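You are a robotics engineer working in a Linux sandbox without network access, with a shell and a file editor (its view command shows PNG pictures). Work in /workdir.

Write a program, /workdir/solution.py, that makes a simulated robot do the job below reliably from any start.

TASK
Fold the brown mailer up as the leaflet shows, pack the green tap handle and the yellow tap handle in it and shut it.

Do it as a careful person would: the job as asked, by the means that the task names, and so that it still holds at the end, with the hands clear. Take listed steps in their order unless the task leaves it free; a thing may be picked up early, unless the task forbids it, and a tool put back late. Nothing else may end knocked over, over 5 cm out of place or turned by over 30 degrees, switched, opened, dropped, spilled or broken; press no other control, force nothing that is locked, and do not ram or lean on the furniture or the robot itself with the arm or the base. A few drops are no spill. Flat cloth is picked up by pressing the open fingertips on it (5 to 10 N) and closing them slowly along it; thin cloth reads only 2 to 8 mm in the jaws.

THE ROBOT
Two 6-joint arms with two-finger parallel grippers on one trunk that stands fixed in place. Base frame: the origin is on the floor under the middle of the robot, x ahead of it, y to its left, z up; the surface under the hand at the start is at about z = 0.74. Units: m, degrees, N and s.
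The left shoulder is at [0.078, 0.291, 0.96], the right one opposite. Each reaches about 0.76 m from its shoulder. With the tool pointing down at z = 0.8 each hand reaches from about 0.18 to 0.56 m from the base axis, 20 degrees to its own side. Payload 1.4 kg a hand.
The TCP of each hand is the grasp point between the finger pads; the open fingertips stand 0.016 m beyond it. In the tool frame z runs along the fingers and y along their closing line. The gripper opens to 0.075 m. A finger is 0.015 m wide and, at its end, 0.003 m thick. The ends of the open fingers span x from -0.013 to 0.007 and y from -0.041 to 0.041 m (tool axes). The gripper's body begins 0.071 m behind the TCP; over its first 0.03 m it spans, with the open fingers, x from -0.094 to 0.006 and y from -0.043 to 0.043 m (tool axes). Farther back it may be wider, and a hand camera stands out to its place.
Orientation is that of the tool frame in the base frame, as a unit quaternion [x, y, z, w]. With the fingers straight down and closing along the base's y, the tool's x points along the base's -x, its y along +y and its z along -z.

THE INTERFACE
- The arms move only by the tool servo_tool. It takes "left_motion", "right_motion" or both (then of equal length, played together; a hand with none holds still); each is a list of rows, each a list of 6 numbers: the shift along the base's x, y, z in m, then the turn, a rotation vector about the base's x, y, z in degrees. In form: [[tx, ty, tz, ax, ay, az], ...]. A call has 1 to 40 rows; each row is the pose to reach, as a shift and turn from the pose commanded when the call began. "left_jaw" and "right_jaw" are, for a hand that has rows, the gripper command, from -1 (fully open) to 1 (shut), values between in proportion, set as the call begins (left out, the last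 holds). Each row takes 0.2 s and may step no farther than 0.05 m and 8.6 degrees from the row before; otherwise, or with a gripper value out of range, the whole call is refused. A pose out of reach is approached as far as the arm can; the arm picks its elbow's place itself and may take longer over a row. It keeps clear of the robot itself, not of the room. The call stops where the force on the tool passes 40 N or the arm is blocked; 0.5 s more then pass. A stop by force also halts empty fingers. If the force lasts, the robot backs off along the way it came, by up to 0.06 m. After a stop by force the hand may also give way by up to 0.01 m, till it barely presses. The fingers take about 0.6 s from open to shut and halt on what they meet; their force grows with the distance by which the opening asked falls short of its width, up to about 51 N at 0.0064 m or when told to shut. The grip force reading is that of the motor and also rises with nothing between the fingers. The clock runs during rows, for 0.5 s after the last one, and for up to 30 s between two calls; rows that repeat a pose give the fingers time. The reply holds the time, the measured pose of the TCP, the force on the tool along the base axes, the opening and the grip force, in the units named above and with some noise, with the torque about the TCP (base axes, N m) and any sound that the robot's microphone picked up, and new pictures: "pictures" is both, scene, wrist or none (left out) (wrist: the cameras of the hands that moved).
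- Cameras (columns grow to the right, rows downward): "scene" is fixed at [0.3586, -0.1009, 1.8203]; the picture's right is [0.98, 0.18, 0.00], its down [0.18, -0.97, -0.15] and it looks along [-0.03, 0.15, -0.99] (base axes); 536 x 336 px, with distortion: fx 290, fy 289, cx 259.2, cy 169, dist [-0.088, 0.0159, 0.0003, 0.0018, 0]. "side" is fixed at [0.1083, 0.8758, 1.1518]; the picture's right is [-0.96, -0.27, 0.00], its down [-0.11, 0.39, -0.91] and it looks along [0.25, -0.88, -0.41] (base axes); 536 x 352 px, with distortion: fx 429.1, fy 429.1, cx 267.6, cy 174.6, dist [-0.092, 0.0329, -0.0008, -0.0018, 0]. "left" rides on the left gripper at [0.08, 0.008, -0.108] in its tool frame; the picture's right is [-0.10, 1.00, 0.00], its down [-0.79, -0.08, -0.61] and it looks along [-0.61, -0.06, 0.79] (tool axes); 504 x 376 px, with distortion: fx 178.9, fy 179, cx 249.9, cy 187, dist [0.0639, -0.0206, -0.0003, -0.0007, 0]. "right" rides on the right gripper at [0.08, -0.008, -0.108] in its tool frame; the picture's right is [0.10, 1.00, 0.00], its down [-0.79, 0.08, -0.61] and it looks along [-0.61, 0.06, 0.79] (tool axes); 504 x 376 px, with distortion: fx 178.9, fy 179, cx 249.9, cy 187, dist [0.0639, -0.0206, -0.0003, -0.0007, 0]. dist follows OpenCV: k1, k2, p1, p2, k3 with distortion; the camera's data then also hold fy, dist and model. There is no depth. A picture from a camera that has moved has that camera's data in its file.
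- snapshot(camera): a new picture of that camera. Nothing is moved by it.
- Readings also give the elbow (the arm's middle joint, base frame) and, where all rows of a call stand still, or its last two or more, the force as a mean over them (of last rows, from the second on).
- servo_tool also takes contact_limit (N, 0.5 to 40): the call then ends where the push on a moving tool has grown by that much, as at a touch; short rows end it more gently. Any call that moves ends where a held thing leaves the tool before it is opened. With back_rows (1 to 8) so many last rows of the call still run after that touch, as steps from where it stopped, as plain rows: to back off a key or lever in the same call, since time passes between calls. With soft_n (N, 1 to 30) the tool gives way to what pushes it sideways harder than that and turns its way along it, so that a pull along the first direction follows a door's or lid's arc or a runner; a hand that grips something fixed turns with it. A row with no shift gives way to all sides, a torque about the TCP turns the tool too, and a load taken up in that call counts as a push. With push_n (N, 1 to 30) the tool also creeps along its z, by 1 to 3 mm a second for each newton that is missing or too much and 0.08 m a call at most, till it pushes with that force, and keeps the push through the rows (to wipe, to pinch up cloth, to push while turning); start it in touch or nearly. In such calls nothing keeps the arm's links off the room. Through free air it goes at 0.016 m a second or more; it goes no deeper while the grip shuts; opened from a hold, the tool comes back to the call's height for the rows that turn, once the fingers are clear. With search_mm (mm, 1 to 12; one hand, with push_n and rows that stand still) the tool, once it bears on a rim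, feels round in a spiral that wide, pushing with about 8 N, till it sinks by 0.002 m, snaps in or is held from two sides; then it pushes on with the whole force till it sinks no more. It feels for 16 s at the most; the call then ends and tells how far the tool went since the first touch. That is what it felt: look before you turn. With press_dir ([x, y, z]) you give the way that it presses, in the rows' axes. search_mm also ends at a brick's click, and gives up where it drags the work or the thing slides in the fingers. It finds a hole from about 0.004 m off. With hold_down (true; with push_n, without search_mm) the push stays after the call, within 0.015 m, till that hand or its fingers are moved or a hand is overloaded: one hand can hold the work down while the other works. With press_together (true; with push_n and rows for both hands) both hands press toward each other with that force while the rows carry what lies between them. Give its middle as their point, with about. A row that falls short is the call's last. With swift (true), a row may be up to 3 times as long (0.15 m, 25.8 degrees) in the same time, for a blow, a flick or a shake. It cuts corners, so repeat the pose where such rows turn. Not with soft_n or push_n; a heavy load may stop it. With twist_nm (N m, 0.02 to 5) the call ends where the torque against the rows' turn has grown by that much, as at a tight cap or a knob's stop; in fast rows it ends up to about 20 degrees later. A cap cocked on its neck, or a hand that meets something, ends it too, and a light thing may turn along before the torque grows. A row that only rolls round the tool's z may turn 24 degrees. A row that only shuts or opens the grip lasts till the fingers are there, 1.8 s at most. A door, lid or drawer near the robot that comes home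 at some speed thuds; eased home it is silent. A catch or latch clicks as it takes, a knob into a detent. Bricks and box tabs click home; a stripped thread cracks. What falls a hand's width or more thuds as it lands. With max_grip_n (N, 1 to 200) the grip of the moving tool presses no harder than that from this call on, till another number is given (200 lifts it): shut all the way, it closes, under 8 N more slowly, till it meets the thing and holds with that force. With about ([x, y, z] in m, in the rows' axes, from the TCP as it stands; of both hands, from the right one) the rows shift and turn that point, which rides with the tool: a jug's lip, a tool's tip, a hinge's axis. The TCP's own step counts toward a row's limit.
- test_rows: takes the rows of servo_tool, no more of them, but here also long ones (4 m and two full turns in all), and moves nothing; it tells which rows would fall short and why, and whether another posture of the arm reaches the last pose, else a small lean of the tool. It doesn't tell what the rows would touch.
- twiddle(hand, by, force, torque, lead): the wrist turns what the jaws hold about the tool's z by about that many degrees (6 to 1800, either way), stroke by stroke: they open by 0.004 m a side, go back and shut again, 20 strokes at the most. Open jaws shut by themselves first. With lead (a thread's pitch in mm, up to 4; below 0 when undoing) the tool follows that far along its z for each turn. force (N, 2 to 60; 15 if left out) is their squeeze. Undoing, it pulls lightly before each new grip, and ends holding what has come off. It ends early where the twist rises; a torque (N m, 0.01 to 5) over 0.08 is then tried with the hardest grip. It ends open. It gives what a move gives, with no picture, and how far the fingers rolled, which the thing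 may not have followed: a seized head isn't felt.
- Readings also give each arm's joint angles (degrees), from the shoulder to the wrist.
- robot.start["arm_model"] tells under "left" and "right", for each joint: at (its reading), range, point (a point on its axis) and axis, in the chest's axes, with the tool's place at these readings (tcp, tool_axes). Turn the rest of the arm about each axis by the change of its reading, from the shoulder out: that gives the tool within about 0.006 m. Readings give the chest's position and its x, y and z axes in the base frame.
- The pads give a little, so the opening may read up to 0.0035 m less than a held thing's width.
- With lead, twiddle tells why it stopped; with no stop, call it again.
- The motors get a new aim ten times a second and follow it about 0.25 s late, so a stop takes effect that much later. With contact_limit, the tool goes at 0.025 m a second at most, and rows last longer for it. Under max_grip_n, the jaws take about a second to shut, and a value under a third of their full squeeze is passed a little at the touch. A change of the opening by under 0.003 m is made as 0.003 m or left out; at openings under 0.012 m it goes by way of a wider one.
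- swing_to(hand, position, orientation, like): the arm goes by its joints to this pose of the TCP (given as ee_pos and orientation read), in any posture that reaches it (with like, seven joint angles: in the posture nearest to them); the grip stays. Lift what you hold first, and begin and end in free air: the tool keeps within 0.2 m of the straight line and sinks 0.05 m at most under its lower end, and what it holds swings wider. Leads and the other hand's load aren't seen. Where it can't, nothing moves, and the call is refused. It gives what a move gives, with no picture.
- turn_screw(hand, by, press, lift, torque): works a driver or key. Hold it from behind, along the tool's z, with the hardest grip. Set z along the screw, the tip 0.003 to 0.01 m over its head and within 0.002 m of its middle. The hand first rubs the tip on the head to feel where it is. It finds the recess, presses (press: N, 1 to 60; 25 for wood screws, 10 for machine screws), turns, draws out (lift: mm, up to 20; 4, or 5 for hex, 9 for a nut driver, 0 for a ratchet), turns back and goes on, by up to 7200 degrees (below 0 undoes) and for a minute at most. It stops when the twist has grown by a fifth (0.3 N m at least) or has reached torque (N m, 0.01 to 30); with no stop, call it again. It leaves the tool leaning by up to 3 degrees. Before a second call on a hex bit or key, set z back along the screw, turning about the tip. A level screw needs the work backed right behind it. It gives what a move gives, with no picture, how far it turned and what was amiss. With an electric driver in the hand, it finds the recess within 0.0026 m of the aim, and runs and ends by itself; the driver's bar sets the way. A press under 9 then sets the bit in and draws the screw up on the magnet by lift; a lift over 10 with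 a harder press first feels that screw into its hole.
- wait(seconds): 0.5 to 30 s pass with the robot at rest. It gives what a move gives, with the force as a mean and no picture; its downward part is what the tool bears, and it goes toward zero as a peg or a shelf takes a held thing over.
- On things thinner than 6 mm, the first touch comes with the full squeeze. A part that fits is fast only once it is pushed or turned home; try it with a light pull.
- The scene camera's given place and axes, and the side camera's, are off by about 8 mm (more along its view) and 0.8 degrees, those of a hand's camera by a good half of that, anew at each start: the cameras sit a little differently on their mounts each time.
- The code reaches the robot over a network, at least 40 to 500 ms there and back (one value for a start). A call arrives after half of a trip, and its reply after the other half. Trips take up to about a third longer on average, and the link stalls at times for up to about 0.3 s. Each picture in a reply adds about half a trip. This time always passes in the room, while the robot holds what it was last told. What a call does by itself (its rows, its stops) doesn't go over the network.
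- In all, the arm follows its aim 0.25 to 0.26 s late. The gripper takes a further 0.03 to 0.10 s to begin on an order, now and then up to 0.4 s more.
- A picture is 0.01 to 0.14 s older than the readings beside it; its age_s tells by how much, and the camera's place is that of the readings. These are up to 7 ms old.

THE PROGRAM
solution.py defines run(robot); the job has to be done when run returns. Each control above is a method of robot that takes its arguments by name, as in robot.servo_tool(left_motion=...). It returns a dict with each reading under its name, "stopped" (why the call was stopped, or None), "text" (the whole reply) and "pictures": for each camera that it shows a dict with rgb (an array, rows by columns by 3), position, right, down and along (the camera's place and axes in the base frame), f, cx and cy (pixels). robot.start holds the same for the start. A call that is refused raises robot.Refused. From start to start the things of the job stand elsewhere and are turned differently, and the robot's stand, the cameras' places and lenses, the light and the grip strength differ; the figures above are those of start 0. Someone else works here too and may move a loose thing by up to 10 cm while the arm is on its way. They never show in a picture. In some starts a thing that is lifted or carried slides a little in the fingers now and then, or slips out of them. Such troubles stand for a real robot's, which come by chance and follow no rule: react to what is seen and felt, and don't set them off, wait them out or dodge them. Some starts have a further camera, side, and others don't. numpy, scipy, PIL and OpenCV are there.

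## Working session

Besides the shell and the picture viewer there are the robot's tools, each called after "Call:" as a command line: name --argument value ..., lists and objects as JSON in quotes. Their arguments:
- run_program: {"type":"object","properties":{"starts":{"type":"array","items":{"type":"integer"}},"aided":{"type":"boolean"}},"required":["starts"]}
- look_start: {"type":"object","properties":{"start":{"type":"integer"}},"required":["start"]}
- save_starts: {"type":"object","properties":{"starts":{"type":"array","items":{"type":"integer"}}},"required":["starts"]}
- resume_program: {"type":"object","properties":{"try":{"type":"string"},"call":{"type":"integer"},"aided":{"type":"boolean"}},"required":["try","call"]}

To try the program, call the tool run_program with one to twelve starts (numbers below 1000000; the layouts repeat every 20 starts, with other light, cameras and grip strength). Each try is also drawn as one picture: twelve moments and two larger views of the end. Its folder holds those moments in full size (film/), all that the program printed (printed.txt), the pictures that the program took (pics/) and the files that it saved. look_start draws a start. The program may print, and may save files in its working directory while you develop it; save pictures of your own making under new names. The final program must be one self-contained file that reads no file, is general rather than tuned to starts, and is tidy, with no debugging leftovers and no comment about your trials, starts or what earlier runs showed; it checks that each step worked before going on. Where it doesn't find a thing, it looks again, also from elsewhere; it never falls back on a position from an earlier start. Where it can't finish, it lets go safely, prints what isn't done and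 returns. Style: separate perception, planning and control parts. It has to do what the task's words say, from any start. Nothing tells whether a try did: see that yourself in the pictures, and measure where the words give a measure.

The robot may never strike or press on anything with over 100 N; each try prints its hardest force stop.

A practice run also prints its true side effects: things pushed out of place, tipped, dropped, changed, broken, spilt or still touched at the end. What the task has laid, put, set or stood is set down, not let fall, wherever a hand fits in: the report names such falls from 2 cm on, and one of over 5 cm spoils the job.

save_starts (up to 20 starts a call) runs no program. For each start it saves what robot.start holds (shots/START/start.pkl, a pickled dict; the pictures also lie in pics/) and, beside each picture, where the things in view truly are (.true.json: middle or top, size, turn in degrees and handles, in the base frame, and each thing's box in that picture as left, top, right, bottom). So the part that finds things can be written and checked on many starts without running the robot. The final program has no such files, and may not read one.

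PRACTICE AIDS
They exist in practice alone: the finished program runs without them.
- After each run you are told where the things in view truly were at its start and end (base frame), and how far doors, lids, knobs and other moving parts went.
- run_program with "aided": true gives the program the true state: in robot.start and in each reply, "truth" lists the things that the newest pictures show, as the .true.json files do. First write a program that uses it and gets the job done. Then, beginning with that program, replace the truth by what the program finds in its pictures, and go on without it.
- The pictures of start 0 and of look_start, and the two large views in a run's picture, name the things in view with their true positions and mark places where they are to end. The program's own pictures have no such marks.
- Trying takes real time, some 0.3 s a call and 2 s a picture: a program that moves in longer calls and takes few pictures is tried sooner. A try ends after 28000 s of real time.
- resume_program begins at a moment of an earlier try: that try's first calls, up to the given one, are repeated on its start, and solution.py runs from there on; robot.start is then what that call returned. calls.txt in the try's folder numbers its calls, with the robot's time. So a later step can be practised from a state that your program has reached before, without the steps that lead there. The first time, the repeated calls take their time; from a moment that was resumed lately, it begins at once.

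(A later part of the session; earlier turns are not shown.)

```bash
cd /workdir; cat src/50_* src/55_*
```

```text
# ======================================================================================
# Control
# ======================================================================================

FRICTION_LAG = np.array([0.48, 0.5, 0.6, 0.85, 0.85, 0.85])
LAG_PER_TORQUE = np.array([0.1, 0.125, 0.09, 0.25, 1.2, 0.0]) / 1000
UNBORNE_WEIGHT = 0.03
JOINT_STIFFNESS = np.array([70.0, 70.0, 70.0, 20.0, 20.0, 10.0]) * 1000
ROW_SHIFT, ROW_TURN, MOST_ROWS = 48.0, 8.3, 40


def read_pose(reply, hand):
    x, y, z, w = unit(reply[f"{hand}_orientation"])
    v = np.array([x, y, z])
    matrix = (w * w - v @ v) * np.eye(3) + 2 * np.outer(v, v) + 2 * w * np.cross(np.eye(3), v)
    return pose(matrix, np.array(reply[f"{hand}_ee_pos"]) * 1000)


class Arm:
    """One arm: its readings, its errors as far as they are known, and what it was last told."""

    def __init__(self, name, start):
        self.name = name
        chest = pose(np.array(start["chest axes"]).T, np.array(start["chest position"]) * 1000)
        self.chain = self.nominal = Chain(start["arm_model"][name], chest)
        self.mount = self.given_mount = inverse(read_pose(start, name)) @ View(name, start["pictures"][name]).given
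        self.lags = np.array([FRICTION_LAG, FRICTION_LAG])
        self.read(start)
        self.give_in()

    def read(self, reply):
        coarse = np.array(reply[f"{self.name}_joint angles"])[JOINTS]
        fine = self.nominal.solve(read_pose(reply, self.name), coarse)
        self.q = coarse if fine is None or np.abs(fine - coarse).max() > 1 else fine
        self.opening = reply[f"{self.name}_gripper_width"] * 1000
        self.force = np.array(reply[f"{self.name}_wrist_force"])

    def give_in(self):
        """The robot has taken the measured pose as its command."""
        self.aim, self.goal, self.push = self.q.copy(), self.q.copy(), np.zeros(3)

    @property
    def pose(self):
        return self.chain.forward(self.q)

    @property
    def target(self):
        return self.chain.forward(self.goal)

    @property
    def parts(self):
        return arm_parts(self.chain, self.q, self.opening)

    @property
    def miss(self):
        """From where the fingertips are to where they are meant to be."""
        return carry(self.target, TIP) - carry(self.pose, TIP)

    def trace(self, steps):
        """Joint readings that put the true tool at each step's pose."""
        goals = [self.goal]
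        for step in steps:
            goals.append(self.chain.reach(step.pose, goals[-1], LEEWAY))
            if goals[-1] is None:
                raise Unreachable(f"the {self.name} arm cannot reach a pose that it needs")
        return np.array(goals[1:])

    def bend(self, q, push):
        """How far the soft joints must be commanded beyond their place to push with this force,
        and by how much more their friction then makes them trail."""
        torque, weight = self.chain.jacobian(q, TIP)[1][:3].T @ push, self.chain.weight(q)
        return (np.degrees((torque - UNBORNE_WEIGHT * weight) / JOINT_STIFFNESS),
                LAG_PER_TORQUE * np.abs(torque - weight))

    def push_for(self, shift):
        """The force with which the soft joints resist this shift of the fingertips."""
        jacobian = self.chain.jacobian(self.q, TIP)[1][:3]
        return np.linalg.solve(jacobian / JOINT_STIFFNESS @ jacobian.T, shift)

    def lead(self, goals, steps, linger):
        """Commands for the rows: ahead of the goal by the friction's lag while a joint moves."""
        aims, bend = [], self.bend(self.goal, self.push)[0]
        was = self.goal if np.any(self.push) else self.q
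        for goal, step in zip(goals, steps):
            before, (bend, lag) = bend, self.bend(goal, step.push)
            way = np.clip((goal - was) / 0.04 + np.clip((bend - before) / 0.1, -1, 1), -1, 1)
            aims.append(goal + bend + way * (lag + np.where(way > 0, *self.lags)))
            was = goal
        aims += [aims[-1]] * linger + [was + bend]
        limits = self.chain.limits
        return np.clip([self.kept_off(aim) for aim in aims], limits[:, 0] + 0.3, limits[:, 1] - 0.3), way

    def kept_off(self, aim):
        """The command, moved ahead if it lies in the space that the robot keeps free before its trunk."""
        short = 4.0 - trunk_gap(self.nominal, aim)
        moved = self.nominal.solve(shifted(self.nominal.forward(aim), (short, 0, 0)), aim) if short > 0 else None
        return aim if moved is None else moved

    def learn(self, way):
        """After a move through free air, what is left of each joint's error is a lag misjudged."""
        for j in np.flatnonzero(np.abs(way) == 1):
            row = 0 if way[j] > 0 else 1
            self.lags[row, j] += 0.5 * np.clip((self.goal[j] - self.q[j]) * way[j], -0.4, 0.4)


class Rig:
    """Both arms and the cameras."""

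    def __init__(self, robot):
        self.robot = robot
        self.reply = robot.start
        self.clicks = 0
        self.adrift = set()
        self.calibrated = False
        self.scene = View("scene", robot.start["pictures"]["scene"]).given
        self.arms = {hand: Arm(hand, robot.start) for hand in HANDS}

    def call(self, control, **arguments):
        self.reply = getattr(self.robot, control)(**arguments)
        self.clicks += "click" in self.reply["text"]
        for arm in self.arms.values():
            arm.read(self.reply)
        return self.reply

    def look(self, camera):
        """A new picture, with what the arms cover left out of account."""
        view = View(camera, self.robot.snapshot(camera=camera)["pictures"][camera])
        if camera in self.arms:
            arm = self.arms[camera]
            view.joints = arm.nominal.solve(view.given @ inverse(arm.given_mount), arm.q)
            view.opening, view.pose = arm.opening, arm.chain.forward(view.joints) @ arm.mount
        else:
            view.pose = self.scene
        view.hide([part for arm in self.arms.values() for part in arm.parts])
        return view

    def move(self, paths, speed=30.0, spin=6.0, jaws=None, linger=1, free=False, **options):
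        """Takes the hands along their paths of steps together; speed and spin are for one row."""
        steps = {hand: subdivide(Step(self.arms[hand].target, self.arms[hand].push), path, speed, spin)
                 for hand, path in paths.items()}
        count = max(map(len, steps.values()))
        aims, goals, ways = {}, {}, {}
        for hand, own in steps.items():
            arm = self.arms[hand]
            goals[hand] = arm.trace(own)
            aims[hand], ways[hand] = arm.lead(goals[hand], own, linger + count - len(own))
        for hand, opening in (jaws or {}).items():
            options[f"{hand}_jaw"] = float(np.clip(1 - 2 * opening / JAW_SPAN, -1, 1))
        self.play(aims, options)
        for hand, own in steps.items():
            arm = self.arms[hand]
            arm.goal, arm.push = goals[hand][-1], own[-1].push
            if free:
                arm.learn(ways[hand])

    def paced(self, rows):
        """The rows, with more between them wherever one step would be too long."""
        last, out = {hand: self.arms[hand].aim for hand in rows[0]}, []
        for row in rows:
            parts = max(row_count(*map(self.arms[hand].nominal.forward, (last[hand], row[hand])),
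                                  ROW_SHIFT, ROW_TURN, (0, 0, 0)) for hand in row)
            out += [{hand: last[hand] + (row[hand] - last[hand]) * (k + 1) / parts for hand in row}
                    for k in range(parts)]
            last = row
        return out

    def play(self, aims, options):
        """Sends joint commands as rows. A stop because card has slid off the fingers is no trouble."""
        rows = [dict(zip(aims, row)) for row in zip(*aims.values())]
        while rows:
            rows = self.paced(rows)
            chunk, rows = rows[:MOST_ROWS], rows[MOST_ROWS:]
            for hand in chunk[0]:
                arm = self.arms[hand]
                origin = arm.nominal.forward(arm.aim)
                options[f"{hand}_motion"] = [
                    [*(t[:3, 3] - origin[:3, 3]) / 1000, *rotation_vector(t[:3, :3] @ origin[:3, :3].T)]
                    for t in (arm.nominal.forward(row[hand]) for row in chunk)]
                arm.aim = chunk[-1][hand]
            reply = self.call("servo_tool", **options)
            if "left the tool" in (reply["stopped"] or ""):
                held = {hand: arm.aim for hand, arm in self.arms.items()}
                rows = [{**held, **row} for row in chunk[int(re.search(r"row (\d+)", reply["stopped"])[1]) - 1:] + rows]
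                for arm in self.arms.values():
                    arm.aim = arm.q.copy()
            elif reply["stopped"] or "out of reach" in reply["text"]:
                for hand in HANDS if reply["stopped"] else chunk[0]:
                    self.arms[hand].give_in()
                    self.adrift.add(hand)
                raise Trouble(f"a move ended early: {reply['stopped'] or 'out of reach'}")

    def anchor(self, hand):
        """After a move that ended early, makes sure of a free hand's command by giving it anew."""
        if hand in self.adrift:
            arm = self.arms[hand]
            arm.give_in()
            self.call("swing_to", hand=hand, position=self.reply[f"{hand}_ee_pos"],
                      orientation=self.reply[f"{hand}_orientation"], like=self.reply[f"{hand}_joint angles"])
            self.adrift.remove(hand)

    def follow(self, paths, speed=5.0, most=8.0, rows=2, gain=(0.8, 0.8, 0.8)):
        """Takes hands along paths against a load, pushing harder, up to a limit, wherever they fall behind."""
        steps = {hand: subdivide(Step(self.arms[hand].target, self.arms[hand].push), path, speed, 6.0)
                 for hand, path in paths.items()}
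        extra = {hand: np.zeros(3) for hand in paths}
        for first in range(0, max(map(len, steps.values())), rows):
            self.move({hand: [Step(step.pose, step.push + extra[hand]) for step in own[first:first + rows]]
                       for hand, own in steps.items() if first < len(own)})
            for hand in paths:
                extra[hand] += gain * self.arms[hand].push_for(self.arms[hand].miss * np.sign(gain))
                extra[hand] *= min(1.0, most / (np.linalg.norm(extra[hand]) + 1e-9))

    def settle(self, *hands, within=0.7):
        """Nudges hands that are in free air until they are where they are meant to be."""
        for _ in range(3):
            off = [hand for hand in hands if np.linalg.norm(self.arms[hand].miss) > within]
            if not off:
                return
            self.move({hand: [Step(self.arms[hand].target)] for hand in off}, linger=2, free=True)

    def grip(self, hand, opening, **options):
        """Opens or shuts the fingers while the arm holds still."""
        self.call("servo_tool", **{f"{hand}_motion": [[0.0] * 6] * 2,
                                   f"{hand}_jaw": float(np.clip(1 - 2 * opening / JAW_SPAN, -1, 1))}, **options)


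class Bench:
    """The hands at the table: what is known of the things on it, and moves in the mailer's frame."""

    def __init__(self, rig):
        self.rig = rig
        self.place = self.leaflet = None
        self.folds = {name: 0.0 for name in PANELS if name != "floor"}
        self.handles = {}
        self.holds = {}
        self.packed = set()

    def world(self, hand, step):
        step, frame = as_step(step), self.place @ MIRROR[hand]
        return Step(frame @ step.pose @ MIRROR[hand], frame[:3, :3] @ step.push)

    def local(self, hand, measured=False):
        """Where a hand is meant to be, or is, in the frame of its moves."""
        arm = self.rig.arms[hand]
        return MIRROR[hand] @ inverse(self.place) @ (arm.pose if measured else arm.target) @ MIRROR[hand]

    def go(self, hand, path, opening=None, **options):
        self.rig.move({hand: [self.world(hand, step) for step in path]},
                      jaws=None if opening is None else {hand: opening}, **options)

    def follow(self, hand, path, **options):
        self.rig.follow({hand: [self.world(hand, step) for step in path]}, **options)

    def withdraw(self, hand, *shifts, back=0.0, speed=15.0):
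        """Stops pushing, draws the tool back along its fingers and then shifts it."""
        tool = self.local(hand)
        self.go(hand, [tool, drawn_back(tool, back)] + [shifted(drawn_back(tool, back), s) for s in shifts], speed=speed)

    def obstacles(self):
        things = [(self.place, mailer_points(self.folds)), (self.leaflet, LEAFLET_POINTS), (np.eye(4), [UP])]
        things += [(place, HANDLE_POINTS) for place in self.handles.values()]
        return np.vstack([carry(place, points) for place, points in things if place is not None])

    def router(self, hand, opening, things):
        arm = self.rig.arms[hand]
        return Router(arm.chain, SIDE[hand], max(arm.opening, opening), things,
                      np.vstack(self.rig.arms[OTHER[hand]].parts))

    def travel(self, hand, tool, opening=None):
        """Takes a hand through free air to a pose in the base frame."""
        self.let_go(hand)
        arm = self.rig.arms[hand]
        if opening in (None, JAW_SPAN) and arm.opening > 70 and row_count(arm.target, tool, 10, 3) == 1:
            return
        path = self.router(hand, opening or 0.0, self.obstacles()).plan(arm.goal, tool)
        self.rig.move({hand: path}, speed=40, spin=8, jaws=None if opening is None else {hand: opening}, free=True)

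    def approach(self, hand, step, opening=None):
        self.travel(hand, self.world(hand, step).pose, opening)

    def step_aside(self, *hands):
        for hand in hands:
            self.travel(hand, aside(hand), JAW_SPAN)

    def look(self, camera):
        """A picture, with the arms and the leaflet left out of account."""
        view = self.rig.look(camera)
        if self.leaflet is not None:
            view.hide([carry(self.leaflet, LEAFLET_POINTS)], 6)
        return view

    def search(self, what, hands, finder, least):
        """What a finder makes out with this least fit, in pictures from more and more places."""
        place, fit = finder(self.look("scene"))
        for hand in hands:
            for viewpoint in searching(hand):
                if fit < least:
                    self.travel(hand, viewpoint, JAW_SPAN)
                    place, fit = finder(self.look(hand))
        if fit < least:
            raise Trouble(f"{what} is nowhere to be seen")
        return place

    def locate(self, colour):
        """Finds a handle, first with its own hand's camera near where it was and then anywhere."""
        hand, fit = HANDLES[colour], 0.0
        if colour in self.handles:
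            place, fit = find_handle(self.look(hand), colour, self.handles[colour][:3, 3])
        if fit < 0.33:
            place = self.search(f"the {colour} handle", [hand], lambda view: find_handle(view, colour), 0.33)
        self.handles[colour] = place

    def look_out(self, hand):
        self.travel(hand, lookout(hand, self.place), JAW_SPAN)

    def survey(self, looker=None, expected=None):
        """Measures the mailer's place and folds anew. A free hand may go to where it sees it well."""
        self.folds.update(expected or {})
        if looker:
            self.look_out(looker)
        self.measure([self.look(camera) for camera in ("scene", *HANDS)], list(expected or {}))

    def take_stock(self):
        """Measures the mailer with all of its folds in doubt."""
        self.look_out("left")
        self.survey("right", self.folds)

    def hold(self, hand, spot):
        """Presses the mailer on the table with a hand's fingertips."""
        if self.holds.get(hand) == spot:
            return
        lean, point, force, opening = HOLDS[spot]
        point = np.array([*point, CARD])
        self.approach(hand, touching(lean, point, clear=70), opening)
        self.go(hand, [touching(lean, point, clear=9)], free=True)
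        self.rig.settle(hand)
        self.go(hand, [touching(lean, point), touching(lean, point, force=force)], speed=3)
        self.holds[hand] = spot

    def hold_wall(self, hand, wall):
        """Pinches a wall of the box and presses it on the table."""
        if self.holds.get(hand) == wall:
            return
        grip, thickest = WALL_GRIPS[wall]
        self.approach(hand, shifted(grip, (0, 0, 48)), 36)
        self.rig.settle(hand)
        self.go(hand, [grip], speed=10)
        self.pinch(hand, f"the {wall}", 1.0, thickest)
        self.go(hand, [Step(grip, -10 * UP)])
        self.holds[hand] = wall

    def let_go(self, hand):
        spot = self.holds.pop(hand, None)
        if spot in WALL_GRIPS:
            self.go(hand, [self.local(hand)])
            self.rig.grip(hand, 30)
        if spot:
            self.withdraw(hand, (0, 0, 65))

    def pinch(self, hand, what, thinnest=1.0, thickest=4.5):
        self.rig.grip(hand, 0)
        if not thinnest < self.rig.arms[hand].opening < thickest:
            raise Trouble(f"the {hand} fingers did not get hold of {what}")

    def require(self, fold, low, high=180.0):
        if not low < self.folds[fold] < high:
            raise Trouble(f"the crease of the {fold} stands at {self.folds[fold]:.0f} degrees")

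    def release(self):
        """Gets both hands off whatever they are at."""
        for hand in sorted(HANDS, key=self.holds.__contains__):
            arm = self.rig.arms[hand]
            if hand in self.holds:
                self.let_go(hand)
            elif arm.pose[2, 3] < TABLE_Z + 170:
                self.rig.move({hand: [arm.pose]})
                self.rig.grip(hand, arm.opening + 20 * (arm.opening > 1), max_grip_n=200)
                self.rig.move({hand: [drawn_back(arm.target, 60)]}, speed=10)
            self.rig.anchor(hand)
        self.step_aside(*HANDS)
```

```bash
cd /workdir; cat src/58_*
```

```text
class Job(Bench):
    """The steps of the job."""

    def find_things(self):
        self.rig.move({hand: [aside(hand)] for hand in HANDS}, jaws=dict.fromkeys(HANDS, JAW_SPAN), free=True)
        self.place = self.search("the mailer", HANDS, lambda view: find_blank(view, (400, 0, 0), (260, 300, 180)), 0.2)

        def leaflet(view):
            view.hide([carry(self.place, points) for points in PANEL_POINTS.values()], 2)
            return find_leaflet(view)

        self.leaflet = None
        self.leaflet = self.search("the leaflet", HANDS, leaflet, 0.4)
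        for colour in HANDLES:
            place, fit = find_handle(self.look("scene"), colour)
            if fit > 0.25:
                self.handles[colour] = place

    def calibrate(self):
        """Measures the errors of the arms and the cameras by looking at the flat blank."""
        middle = planar(np.clip(self.place[0, 3], 320, 400), np.clip(self.place[1, 3], -60, 60), 0)
        views = {hand: [] for hand in HANDS}
        for hand in HANDS:
            for look in CALIBRATION_LOOKS:
                try:
                    self.travel(hand, middle @ MIRROR[hand] @ look @ MIRROR[hand])
                except Unreachable:
                    continue
                views[hand].append(self.rig.look(hand))
            self.step_aside(hand)
        scene = self.rig.look("scene")
        offsets, mounts, self.place = calibrate_arms(self.rig.arms, views, self.place)
        for hand, arm in self.rig.arms.items():
            arm.chain, arm.mount = arm.nominal.corrected(offsets[hand]), mounts[hand]
        self.rig.scene = calibrate_fixed(scene, self.place)
        self.rig.calibrated = True
        correction = inverse(find_blank(scene, place_of(self.place), (64, 64, 12))[0])
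        self.leaflet = self.place @ correction @ self.leaflet
        self.handles = {colour: self.place @ correction @ place for colour, place in self.handles.items()}

    # ---- the handles ----

    def plan_carry(self, colour, goals):
        """A grasp, and the places by which the handle goes from where it lies to the end of one of the goals."""
        hand, place = HANDLES[colour], self.handles[colour]
        router = self.router(hand, JAW_SPAN, carry(self.leaflet, LEAFLET_POINTS))
        for grasp in handle_grasps():
            for way in sorted((way for goal in goals for way in carrying(place, goal)), key=turning):
                tools = [shifted(place @ grasp, HOVER), place @ grasp] + [stop @ grasp for stop in way]
                if router.allows(self.rig.arms[hand].q, tools + [shifted(tools[-1], HOVER)]):
                    return grasp, way
        raise Trouble(f"the {colour} handle is out of reach")

    def pick(self, colour, goals):
        """Takes hold of a handle, after a last look at it from just above."""
        hand = HANDLES[colour]
        arm = self.rig.arms[hand]
        for _ in range(5):
            self.locate(colour)
            grasp, way = self.plan_carry(colour, goals)
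            tool = self.handles[colour] @ grasp
            if row_count(arm.target, shifted(tool, HOVER), 20, 10) == 1:
                break
            self.travel(hand, shifted(tool, HOVER), JAW_SPAN)
        self.rig.move({hand: [shifted(tool, 28 * UP)]}, jaws={hand: JAW_SPAN}, free=True)
        self.rig.settle(hand)
        self.rig.move({hand: [tool]}, speed=8)
        self.pinch(hand, f"the {colour} handle", HANDLE_WIDTH - 7, HANDLE_WIDTH + 5)
        return grasp, way

    def move_handle(self, colour, goals, release):
        """Carries a handle low over the table, sets it down and lets go by opening the fingers so wide."""
        hand = HANDLES[colour]
        arm = self.rig.arms[hand]
        grasp, way = self.pick(colour, goals)
        tools = [stop @ grasp for stop in way]
        self.rig.move({hand: tools[:1]}, speed=8)
        self.rig.move({hand: tools[1:-1]}, speed=20)
        self.rig.settle(hand)
        self.look(hand)
        self.rig.move({hand: tools[-1:]}, speed=8)
        self.rig.grip(hand, release)
        self.rig.move({hand: [shifted(tools[-1], way[-1][:3, :3] @ HOVER)]}, speed=12)
        self.handles[colour] = planar(*place_of(way[-1]))
        self.locate(colour)

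    def park_handles(self):
        """Lays the handles beside the room that the folding needs."""
        for colour, hand in HANDLES.items():
            self.move_handle(colour, berths(hand), JAW_SPAN)
            self.step_aside(hand)

    def pack_handles(self):
        for colour, hand in HANDLES.items():
            if colour not in self.packed:
                self.survey(hand)
                self.step_aside(*HANDS)
                self.move_handle(colour, packings(hand, self.place), HANDLE_WIDTH + 7)
                self.packed.add(colour)
                self.look_out(hand)

    # ---- moving the mailer ----

    def room_to_leaflet(self):
        """The least x of the leaflet's foot straight ahead of the robot."""
        foot = carry(self.leaflet, LEAFLET_POINTS[LEAFLET_POINTS[:, 2] == 0])
        return foot[np.argsort(np.abs(foot[:, 1]))[:20], 0].min()

    def slide(self, x, yaw=0.0):
        """Slides the mailer to straight ahead of the robot, with its lid pointing away."""
        flat = self.folds["back"] < 10
        for _ in range(12):
            now = place_of(self.place)
            ahead = x if abs(now[2]) < 45 else max(x, self.room_to_leaflet() - BLANK_END - 35)
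            goal = planar(ahead, 0 if flat else now[1], yaw)
            if np.linalg.norm((goal - self.place)[:2, 3]) < 8 and abs(now[2] - yaw) < 2.2:
                return
            paths, end = sliding(self.place, goal, flat)
            for hand, path in paths.items():
                self.travel(hand, shifted(path[0].pose, 70 * UP), 0)
            self.rig.move({hand: [shifted(path[0].pose, 8 * UP)] for hand, path in paths.items()}, free=True)
            self.rig.settle(*HANDS)
            self.rig.move({hand: [path[0].pose, *path[:2]] for hand, path in paths.items()}, speed=4)
            self.rig.follow({hand: path[2:-1] + [Step(path[-2].pose, path[0].push)] * 4 for hand, path in paths.items()},
                            speed=15, most=3, rows=3, gain=(0.8, 0.8, 0))
            self.rig.move({hand: [path[-1], path[-1].pose, shifted(path[-1].pose, 70 * UP)]
                           for hand, path in paths.items()}, speed=12)
            self.place = end
            self.look_out("left")
            self.survey("right")
        raise Trouble("the mailer does not follow the fingertips")

    def square_blank(self):
        self.slide(np.clip(self.room_to_leaflet() - BLANK_END - 14, 312, 345), -2.5)

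    # ---- folding ----

    def flick(self, hand, flap):
        """Bends a flat flap up by pushing on its edge with a fingertip, so that it stays a little raised."""
        def nail():
            return carry(self.local(hand, measured=True), (5, JAW_SPAN / 2, TIP_Z)) - [0, flap.edge, 0]

        self.approach(hand, flap.nail(20, 40), JAW_SPAN)
        self.go(hand, [flap.nail(8, 12)], free=True)
        self.rig.settle(hand)
        self.go(hand, [flap.nail(8, -2), flap.nail(8, -2, (0, 0, -2))], speed=3)
        bite, arc = flap.flick(nail()[2])
        self.go(hand, bite, speed=3)
        self.go(hand, arc, speed=3)
        _, beyond, z = nail()
        self.go(hand, [flap.nail(beyond + 3, z + 2), flap.nail(10, z + 8)], speed=8)

    def scoop(self, hand, flap, what):
        """Gets the lower finger under a raised flap and pinches it."""
        far, near, level, under = flap.scooping(*flap.rim(hand, self.folds))
        self.approach(hand, far, flap.opening)
        self.go(hand, [near], speed=15, free=True)
        self.rig.settle(hand)
        self.go(hand, [level], speed=4, free=True)
        self.rig.settle(hand)
        self.go(hand, [under, flap.grasp], speed=4)
        self.pinch(hand, what)

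    def crease_walls(self):
        """Swings the blank up by a wing, first at the front wall's crease and then at the back wall's."""
        worker, holder = "right", "left"
        self.hold(holder, "lid")
        self.survey(worker)
        if self.folds["right wing"] < 10:
            self.flick(worker, WING)
            self.survey(worker, {"right wing": 22})
            self.require("right wing", 8)
        self.scoop(worker, WING, "a wing")
        self.survey(holder, {"right wing": 40})
        if self.folds["front"] < 12:
            self.hold(holder, "front wall")
            grasp = self.local(worker)
            self.go(worker, swinging(grasp, FRONT_X, range(5, 71, 5), 1.5) + swinging(grasp, FRONT_X, range(65, 29, -5)),
                    speed=12)
            self.let_go(holder)
            self.go(worker, swinging(grasp, FRONT_X, range(25, -1, -5)), speed=12)
            self.survey(holder, {"front": 28})
            self.require("front", 12)
        self.hold(holder, "floor's front")
        self.survey()
        grasp = self.local(worker)
        self.go(worker, swinging(grasp, BACK_X, range(5, 71, 5), 2.2) + swinging(grasp, BACK_X, range(65, 31, -5)),
                speed=8)
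        self.rig.grip(worker, 40)
        self.withdraw(worker, back=55)
        self.survey(worker, {"back": 27, "lid": 0, "right wing": 27})
        self.require("back", 12)

    def raise_back_wall(self):
        """Bends the back wall far over, so that it springs back to upright. The holder bends the lid away."""
        worker, holder = "right", "left"
        self.hold(holder, "floor's front")
        under, up, down, over, back = back_wall_moves(np.clip(self.folds["back"] + 0.65 * self.folds["lid"] - 2, 18, 30))
        self.approach(worker, under[0], 0)
        self.go(worker, under, speed=15)
        self.go(worker, up, speed=12)
        self.go(worker, down, speed=8)
        self.follow(worker, over)
        (out, _, spin), point, _, _ = HOLDS["floor's front"]
        for lean in (2, -12):
            self.go(holder, [touching((out, lean, spin), np.array([*point, CARD]), force=16)], spin=3)
        self.go(worker, back, speed=6)
        self.withdraw(worker, (15, 10, 0), (22, 80, 10), speed=10)
        self.look_out(holder)
        self.survey(worker, {"back": 78, "lid": -40})
        self.require("back", 62)

    def raise_front_wall(self):
        worker, holder = "right", "left"
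        self.slide(min(self.room_to_leaflet() - 168, 426))
        self.hold(holder, "floor's back")
        self.survey(worker)
        behind, over, back = front_wall_moves(self.folds["front"])
        self.approach(worker, shifted(behind.pose, (0, 30, 70)), 0)
        self.go(worker, [behind], free=True)
        self.follow(worker, over)
        self.go(worker, back, speed=8)
        self.withdraw(worker, (0, 10, 50))
        self.look_out(holder)
        self.survey(worker, {"front": 78})
        self.require("front", 62)

    def fold_ears(self):
        for worker in ("right", "left"):
            walls = [wall for wall in ("front", "back") if self.folds[f"{worker} {wall} ear"] < 70]
            if walls:
                self.look_out(worker)
                self.hold(OTHER[worker], "floor's side")
                self.survey(worker)
            for wall in walls:
                fold, back = ear_moves(wall, self.folds[wall] + 5)
                self.approach(worker, shifted(fold[0].pose, (0, 30, 10)), 0)
                self.go(worker, fold[:1], speed=20, free=True)
                self.follow(worker, fold, speed=6, most=2, rows=3)
                self.go(worker, back, speed=8)
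                self.withdraw(worker, (0, 60, 60))
                self.survey(worker, {f"{worker} {wall} ear": 87, wall: self.folds[wall] - 3})
                self.require(f"{worker} {wall} ear", 70)

    def raise_side(self, hand):
        """Bends a side's outer wall up, so that it stays half raised."""
        top, outer = f"{hand} top", f"{hand} outer"
        if SIDE_FLAP.rim(hand, self.folds)[1] < 12:
            self.flick(hand, SIDE_FLAP)
            self.survey(hand, {top: 25, f"{hand} inner": 2})
            self.require(top, 8)
        self.scoop(hand, SIDE_FLAP, "a side wall")
        self.go(hand, SIDE_FLAP.raising(), speed=10)
        self.rig.grip(hand, 40)
        self.withdraw(hand, (0, 50, 0), back=45)
        self.survey(hand, {outer: 36, top: 27})
        self.require(outer, 25)

    def press_ears(self, hand):
        """Presses on the ears on the hand's side and draws them together, which sets the front and back walls upright."""
        walls = np.array([self.folds["front"], self.folds["back"]])
        opening, above = on_ears(*walls, clear=60)
        self.approach(hand, above, opening)
        self.go(hand, [on_ears(*walls, clear=12)[1]], free=True)
        self.rig.settle(hand)
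        self.go(hand, [on_ears(*walls, 2)[1], on_ears(*walls, 10)[1]], speed=3)
        self.holds[hand] = "ears"
        for share, inset in ((0.25, 0), (0.5, 1), (0.75, 2), (1, 3), (1, 7)):
            opening, step = on_ears(*(walls + share * (90 - walls)), 15, inset=inset)
            self.go(hand, [step], opening, speed=3)

    def roll_side(self, hand):
        """Pushes the outer wall up, rolls the inner wall over the ears and presses its tab home."""
        arm, clicks = self.rig.arms[hand], self.rig.clicks
        behind = SIDE_FLAP.behind(35, clear=6)
        self.approach(hand, shifted(behind.pose, (0, 50, 10)), 0)
        self.rig.settle(hand)
        self.go(hand, [behind] + [SIDE_FLAP.behind(angle, 2) for angle in range(44, 93, 8)], speed=8)
        for opening, step in SIDE_FLAP.rolling():
            self.go(hand, [step], opening, speed=6)
        for _ in range(4):
            self.go(hand, [SIDE_FLAP.astride(10, 28)], 0, speed=6, max_grip_n=200)
            self.rig.grip(hand, 0)
            if arm.opening < 10:
                tool = self.local(hand, measured=True)
                self.go(hand, [tool, Step(tool, -14 * UP)])
                self.rig.grip(hand, 0, max_grip_n=6)
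                self.go(hand, [Step(tool, -14 * UP)])
                self.go(hand, [self.local(hand, measured=True)])
            if self.rig.clicks > clicks:
                break
            self.rig.grip(hand, arm.opening + 5)
        else:
            raise Trouble(f"the tab of the {hand} wall does not click home")
        self.rig.grip(hand, 0, max_grip_n=200)
        self.go(hand, [Step(self.local(hand), -10 * UP)])
        self.holds[hand] = "side wall"
        self.folds.update({name: angle for name, angle in BOX.items() if not name.startswith(OTHER[hand])})

    def roll_first_side(self):
        worker, holder = "left", "right"
        if self.folds["left outer"] < 25:
            self.hold(holder, "floor's side")
            self.raise_side(worker)
        self.look_out(worker)
        self.survey(holder)
        self.press_ears(holder)
        self.survey(None, {"front": 89, "back": 89})
        self.require("front", 83)
        self.require("back", 83)
        self.roll_side(worker)
        self.let_go(holder)

    def roll_second_side(self):
        worker, holder = "right", "left"
        self.hold_wall(holder, "side wall")
        self.survey(worker)
        if self.folds["right outer"] < 25:
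            self.raise_side(worker)
        self.roll_side(worker)
        self.let_go(worker)
        self.look_out(holder)

    # ---- shutting ----

    def lead_box(self, hand, place=None):
        """Slides the box by its near wall, by default to where the other arm reaches the lid best."""
        self.hold_wall(hand, "near wall")
        grip = WALL_GRIPS["near wall"][0]
        self.go(hand, [self.local(hand)])
        self.place = planar(385, -8 * SIDE[hand], 3 * SIDE[hand]) if place is None else place
        self.follow(hand, [shifted(grip, UP)] * 3, speed=8, most=3)
        self.go(hand, [Step(grip, -10 * UP)])

    def fold_tuck(self):
        worker, holder = "left", "right"
        self.look_out(worker)
        self.survey(holder)
        self.lead_box(holder)
        self.survey(worker)
        hook, grasp, fold = tuck_moves(self.folds["lid"])
        self.approach(worker, shifted(hook[0], (-5, 55, 15)), 50)
        self.rig.settle(worker)
        self.go(worker, hook, speed=10)
        self.go(worker, [grasp], 0, speed=10)
        self.pinch(worker, "the tuck flap")
        self.go(worker, fold, speed=10)
        self.rig.grip(worker, 40)
        self.withdraw(worker, back=60)
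        self.survey(worker, {"lid": -4, "tuck": 54})
        self.require("tuck", 35)

    def fold_wing(self, hand):
        """Pushes a wing round and squeezes it flat on the lid, so that it springs back to a right angle."""
        lid = self.folds["lid"]
        self.approach(hand, drawn_back(behind_wing(lid, 0, clear=14).pose, 38), WING_OPENING)
        self.rig.settle(hand)
        self.go(hand, [behind_wing(lid, 0, clear=14), behind_wing(lid, 0)], speed=10)
        for angle in (30, 60, 90, 120, 145):
            self.follow(hand, [behind_wing(lid, a, 3.2) for a in (angle - 20, angle - 10, angle)], most=3)
        for opening, depth in ((34, 8), (18, 4), (0, 3)):
            self.go(hand, [round_wing(lid, depth)], opening, speed=6)
        self.pinch(hand, "a folded wing", 4.0, 9.0)
        self.go(hand, [behind_wing(lid, 140)], WING_OPENING, speed=8)
        self.go(hand, [behind_wing(lid, angle, clear=3) for angle in range(130, 69, -10)], speed=10)
        self.withdraw(hand, back=40)
        self.survey(hand, {f"{hand} wing": 100, "lid": lid - 2})
        self.require(f"{hand} wing", 80)

    def fold_wings(self):
        for worker in HANDS:
            holder = OTHER[worker]
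            if self.folds[f"{worker} wing"] < 80:
                if holder not in self.holds:
                    self.survey(worker)
                    self.lead_box(holder)
                    self.survey()
                self.fold_wing(worker)
        self.lead_box("left", planar(362, 0, 0))
        self.let_go("left")

    def shut_lid(self):
        """One hand backs the box while the other leads the tuck flap in behind the front wall."""
        worker, holder = "right", "left"
        self.survey(worker)
        self.approach(holder, shifted(backstop(clear=16).pose, (0, 60, 10)), 0)
        self.go(holder, [backstop(clear=12)], speed=15)
        self.rig.settle(holder)
        self.go(holder, [backstop(clear=-5)], speed=4)
        self.survey()
        stop, lid = self.local(holder), self.folds["lid"]
        self.approach(worker, on_flap(lid, clear=40), 60)
        self.go(worker, [on_flap(lid, clear=10)], speed=12, free=True, max_grip_n=9)
        self.follow(worker, [on_flap(lid)] + [on_flap(angle, 1.2) for angle, in between([[lid + 6], [45]], 6)],
                    speed=6, most=2, rows=3)
        for key in CLASP_KEYS:
            opening, step = clasping(*key)
            paths = {worker: [self.world(worker, step)],
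                     holder: [self.world(holder, Step(stop, (-max(step.push[0] - 1, 0), 0, 0)))]}
            self.rig.move(paths, speed=5, jaws={worker: opening})
            self.rig.follow({hand: path * 2 for hand, path in paths.items()}, most=3, rows=1)
        self.follow(worker, [Step(clasping(angle, *key[1:])[1].pose, (2, 0, -3.5))
                             for angle in (51, 53, 55, 55, 57, 59, 59, 61, 63, 64, 64, 64)], most=4)
        self.go(holder, [stop])
        for key in PRESS_KEYS:
            self.go(worker, [on_lid(*key)], key[3], speed=4)
        self.withdraw(worker, (0, 0, 80), speed=8)
        self.rig.grip(worker, JAW_SPAN, max_grip_n=200)
        self.withdraw(holder, (15, 10, 0), (15, 70, 20))
        self.survey(worker, {"lid": 90, "tuck": 88, "left wing": 90, "right wing": 90})
        self.require("lid", 84)
        self.step_aside(*HANDS)


STEPS = [("find the things", Job.find_things), ("calibrate the arms", Job.calibrate),
         ("lay the handles aside", Job.park_handles), ("square the blank up", Job.square_blank),
         ("crease the front and back walls", Job.crease_walls), ("raise the back wall", Job.raise_back_wall),
         ("raise the front wall", Job.raise_front_wall), ("fold the ears in", Job.fold_ears),
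         ("roll the left wall in", Job.roll_first_side), ("roll the right wall in", Job.roll_second_side),
         ("pack the handles", Job.pack_handles), ("fold the tuck flap", Job.fold_tuck),
         ("fold the wings", Job.fold_wings), ("shut the lid", Job.shut_lid)]

TRIES = 5


def persist(job, what, step):
    """Does a step. After a mishap the hands let go, and it is taken up again from what the pictures show."""
    for attempt in range(1, TRIES + 1):
        try:
            if attempt > 1 and job.rig.calibrated:
                job.take_stock()
            return step(job)
        except (Trouble, job.rig.robot.Refused) as trouble:
            print(f"Try {attempt} to {what}: {trouble}.")
            job.release()
    raise Trouble(f"could not {what}")
```

```bash
cd /workdir; cat dev/lib.py dev/aid.py dev/base.py dev/x2.py dev/ed.py dev/sheet.py
```

```text
import pickle, os, time, traceback
np.set_printoptions(precision=2,suppress=True,linewidth=200)
def truth(r):
    return {t['name'].replace('brown mailer ',''):t for t in r.get('truth',[])}
TN={'back':'back wall','front':'front wall','lid':'lid','tuck':'tuck flap'};AB={'back':'B','front':'F','lid':'lid','tuck':'tuck'}
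for s_,S_ in(('left','L'),('right','R')):
    for a_,b_,c_ in(('back ear','back ear','be'),('front ear','front ear','fe'),('outer','outer wall','o'),('top','wall top','t'),('inner','inner wall','i'),('wing','lid wing','w')):
        TN[f'{s_} {a_}']=f'{s_} {b_}';AB[f'{s_} {a_}']=S_+c_
def true_folds(T): return {k:T[n]['now'] for k,n in TN.items() if n in T}
def true_place(T):
    m=T['brown mailer']; return planar(m['centre'][0]*1000,m['centre'][1]*1000,m['yaw']+90)
def plain(x):
    if isinstance(x,dict): return {k:plain(v) for k,v in x.items()}
    if isinstance(x,(list,tuple)): return type(x)(plain(v) for v in x)
    if type(x).__name__ in('Job','Aided','Rig','Arm','Chain','Belief'): return {'__class':type(x).__name__,**{k:plain(v) for k,v in x.__dict__.items() if k!='robot'}}
    return x
def unplain(x):
    if isinstance(x,dict):
        d={k:unplain(v) for k,v in x.items()}
        if '__class' in d:
            c=globals()[d.pop('__class')];o=c.__new__(c);o.__dict__=d
            if 'offsets' in d: o.nominal=o.chain;o.chain=o.chain.corrected(d.pop('offsets'))
            return o
        return d
    if isinstance(x,(list,tuple)): return type(x)(unplain(v) for v in x)
    return x
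def overlay(v,M,folds={},scale=1):
    im=cv2.resize(np.uint8(np.clip(v.rgb[...,::-1],0,255)*(0.7+0.3*v.clear[...,None])),None,fx=scale,fy=scale,interpolation=cv2.INTER_CUBIC)
    for k,t in panel_poses(folds).items():
        c=np.array([[*p[:2],CARD/2] for p in PANELS[k][3]]);c=np.vstack([c,c[:1]])
        pts=np.vstack([np.linspace(a,b,max(2,int(np.linalg.norm(a-b)/3))) for a,b in zip(c,c[1:])])
        w=carry(M@t,pts);w=w[carry(inverse(v.pose),w)[:,2]>20]
        for p in (v.project(w)+0.5)*scale-0.5: cv2.circle(im,(int(round(p[0])),int(round(p[1]))),0,(255,255,0))
    return im
class Spy:
    """keeps the newest pictures and truth"""
    def __init__(s,robot): s.r=robot;s.start=robot.start;s.Refused=robot.Refused;s.pics={};s.T={};s.calls=0;s.t=0
    def __getattr__(s,n):
        def f(**k):
            r=getattr(s.r,n)(**k);s.calls+=1;s.t=r.get('time_s',s.t)
            if n=='snapshot':
                c=k['camera'];p=dict(r['pictures'][c]);p['rgb']=cv2.imencode('.png',np.asarray(p['rgb'],np.uint8))[1];s.pics[c]=p;s.T.update(truth(r))
            elif r.get('stopped'): print('  STOP',r['stopped'][:100])
            elif 'out of reach' in r['text']: print('  REACH',[l for l in r['text'].split('\n') if 'reach' in l])
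            return r
        return f
def short(folds,was=None):
    return ' '.join(f"{AB[k]}={a:.0f}" for k,a in folds.items() if abs(a-(was or {}).get(k,0))>(1.6 if was else .6))
def caller():
    fs=[f.name for f in traceback.extract_stack() if hasattr(Job,f.name) and f.name not in('survey','measure','look','go','follow','__init__')]
    return fs[-1] if fs else '?'
class Aided(Job):
    C=np.eye(4);n=0;last={}
    def log(s,kind,**d):
        spy=s.rig.robot;s.n+=1
        pickle.dump(dict(kind=kind,by=caller(),job=plain(s),pics=dict(spy.pics),T=dict(spy.T),**d),open('log%03d.pkl'%s.n,'wb'));spy.pics={};spy.T={}
    def calibrate(s):
        spy=s.rig.robot;look=s.rig.look;V=[]
        def keep(c): v=look(c);V.append((c,spy.pics[c],v.joints,v.opening));return v
        s.rig.look=keep;before=plain(s.place)
        try: Job.calibrate(s)
        finally: del s.rig.look;s.log('cal',views=V,before=before)
        s.rig.look('scene')
        if 'brown mailer' in spy.T:
            t=true_place(spy.T);s.C=s.place@inverse(t);print('cal: place off',place_of(s.place)-place_of(t),'leaflet',place_of(s.leaflet))
    def measure(s,views,changed):
        spy=s.rig.robot;T=dict(spy.T);s.log('survey',changed=changed);F=true_folds(T);was=s.place
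        s.folds.update(F);s.seen=list(F)
        if 'brown mailer' in T: s.place=s.C@true_place(T)
        print(f"{s.n} {caller()} c{spy.calls} {place_of(s.place).round(1).tolist()} d{(place_of(s.place)-place_of(was)).round().astype(int).tolist()}",short(F,s.last));s.last={**s.last,**F}
    def peek(s,hand,force=False):
        if caller() not in TRACE and not force: return
        spy=s.rig.robot;spy.T={}
        for c in PEEK or (hand,): spy.snapshot(camera=c)
        F=true_folds(spy.T);P=place_of(inverse(s.place)@s.C@true_place(spy.T)).round() if 'brown mailer' in spy.T else np.zeros(3)
        I=lambda v:','.join(str(int(round(x))) for x in v);a=s.rig.arms[hand]
        print(f'  c{spy.calls}',hand[0],I(carry(s.local(hand,True),TIP)),'m'+I(a.miss),'p'+I(a.push),f'o{a.opening:.0f}','box'+I(P) if np.abs(P).max()>0 else '',short(F,s.last));s.last={**s.last,**F}
    def require(s,f,*a):
        if f not in s.seen: print('  (no truth for',f+')')
        Job.require(s,f,*a)
    def go(s,hand,*a,**k):
        Job.go(s,hand,*a,**k)
        if hand in GOES: s.peek(hand)
    def follow(s,hand,*a,**k): Job.follow(s,hand,*a,**k);s.peek(hand)
    def locate(s,c):
        Job.locate(s,c);T=s.rig.robot.T.get(c+' tap handle');s.log('handle',colour=c)
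        if T: print(f'{s.n} {c}',place_of(s.handles[c]).round().tolist(),'off',wrap(place_of(s.handles[c])-place_of(s.C@planar(T['centre'][0]*1000,T['centre'][1]*1000,T['yaw']))).round(1).tolist())
    def pinch(s,hand,what,*a):
        try: Job.pinch(s,hand,what,*a)
        finally: print('  pinch',what,round(s.rig.arms[hand].opening,1))
    def release(s):
        e=sys.exc_info()[1];print('  at',[f'{f.name}:{f.lineno}' for f in traceback.extract_tb(e.__traceback__)][1:]) if e else 0
        spy=s.rig.robot;spy.T={}
        for c in ('scene',*HANDS): spy.snapshot(camera=c)
        print('  state',short(true_folds(spy.T)));s.log('fail');Job.release(s)
import sys,builtins
def print(*a):
    line=' '.join(map(str,a));open('log.txt','a').write(line+'\n')
    if line.startswith(('Try','END','TROUBLE','CRASH')): builtins.print(line[:110])
TRACE=();PEEK=HANDS;GOES=HANDS;RESUME=None;UNTIL=99
def run(robot):
    spy=Spy(robot);first=0
    if RESUME:
        d=pickle.load(open('/workdir/runs/%s/step%02d.pkl'%RESUME,'rb'));job=unplain(d['job']);job.rig.robot=spy;first=RESUME[1];spy.calls=d['calls']
    else: job=Aided(Rig(spy))
    for k,(what,step) in list(enumerate(STEPS))[first:UNTIL]:
        if k>first:
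            job.rig.call('wait',seconds=0.5);pickle.dump(dict(job=plain(job),calls=spy.calls),open('step%02d.pkl'%k,'wb'))
        print(f'== {k} {what} call {spy.calls} t {spy.t:.0f}')
        try: persist(job,what,getattr(Aided,step.__name__))
        except Trouble as e:
            print('TROUBLE',k,e,[f'{f.name}:{f.lineno}' for f in traceback.extract_tb(e.__traceback__)][1:]);return
        except Exception as e:
            print('CRASH',k,repr(e));print(traceback.format_exc());return
    print('END t',spy.t)
import pickle,glob,re,sys
open('/workdir/dev/all.py','w').write(''.join(open(f).read() for f in sorted(glob.glob('/workdir/src/[1-5]*.py')))+open('/workdir/dev/lib.py').read())
exec(compile(open('/workdir/dev/all.py').read(),'/workdir/dev/all.py','exec'))
def load(st): return pickle.load(open(f'/workdir/shots/{st}/start.pkl','rb'))
class Aided(Job): pass
def logged(run,n):
    d=pickle.load(open(glob.glob(f'/workdir/runs/{run:03d}_*')[0]+'/log%03d.pkl'%n,'rb'));d['job']=j=unplain(d['job'])
    if 'brown mailer' in d['T']: d['place']=getattr(j,'C',np.eye(4))@true_place(d['T'])
    d['folds']={**j.folds,**true_folds(d['T'])}
    return d
def trial(s,lean,force,down=2,rise=(2,4,7)):
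    hand='right';flap=copy(WING);flap.flick_lean=lean;spy=s.rig.robot
    def nail(): return carry(s.local(hand, measured=True), (5, JAW_SPAN / 2, TIP_Z)) - [0, flap.edge, 0]
    def ang():
        spy.T={};spy.snapshot(camera='right');a=true_folds(spy.T).get('right wing');return '?' if a is None else round(a,1)
    s.go(hand,[flap.nail(10,16)],JAW_SPAN,free=True,speed=10);s.go(hand,[flap.nail(8,10)],free=True);s.rig.settle(hand)
    s.go(hand, [flap.nail(8, -2), flap.nail(8, -2, (0, 0, -down))], speed=3)
    z=nail()[2];out=[f'z{z:.1f}']
    s.go(hand,[flap.nail(-2,z,(0,-2,-down)),flap.nail(-1,z,(0,-force,-down))],speed=3);out.append(f'bite{nail()[1:].round(1)}')
    for r in rise:
        s.go(hand,[flap.nail(-1,z+r,(0,-force,0))],speed=1);out.append(f'{nail()[1:].round(1)}a={ang()}')
    _,b,z=nail();s.go(hand,[flap.nail(b+1,z),flap.nail(10,z+2)],speed=8)
    print(lean,force,*out,'rest',ang())
def exp(s):
    s.hold('left','lid');s.survey('right');s.approach('right',WING.nail(20,40),JAW_SPAN)
    for lean,force in(((7,-18),2),((18,-18),2),((28,-18),2),((7,-8),2),((18,-8),2),((7,-18),4),((18,-18),4),((28,-18),4),((18,-8),4),((18,-18),7)):
        try: trial(s,lean,force)
        except Trouble as e: print(lean,e)
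Aided.exp=exp
STEPS[4]=('exp',exp)
def sub(p,*pairs):
    p='/workdir/'+p;s=open(p).read()
    for a,b in pairs:
        assert a in s,(p,a)
        s=s.replace(a,b)
    open(p,'w').write(s)
def cut(p,a,b,new):
    p='/workdir/'+p;s=open(p).read();i=s.index(a);j=s.index(b,i) if b else len(s)
    open(p,'w').write(s[:i]+new+s[j:])
import sys,glob
from PIL import Image,ImageDraw
def sheet(files,cols,scale=1,crop=None,out='/workdir/v/s.png',rot=False):
    ims=[]
    for f in files:
        im=Image.open(f).convert('RGB')
        if rot and ('left' in f or 'right' in f): im=im.rotate(180)
        if crop: im=im.crop(crop)
        im=im.resize((int(im.width*scale),int(im.height*scale)),Image.LANCZOS)
        ImageDraw.Draw(im).text((3,3),f.split('/')[-1][:-4],fill=(255,0,0)); ims.append(im)
    w=max(i.width for i in ims);h=max(i.height for i in ims)
    W=Image.new('RGB',(w*cols,h*((len(ims)+cols-1)//cols)))
    for k,i in enumerate(ims): W.paste(i,(w*(k%cols),h*(k//cols)))
    W.save(out)
if __name__=='__main__':
    a=sys.argv[1:]
    fs=[f for p in a[2:] for f in sorted(glob.glob(p))]
    sheet(fs,int(a[0]),float(a[1]))
```

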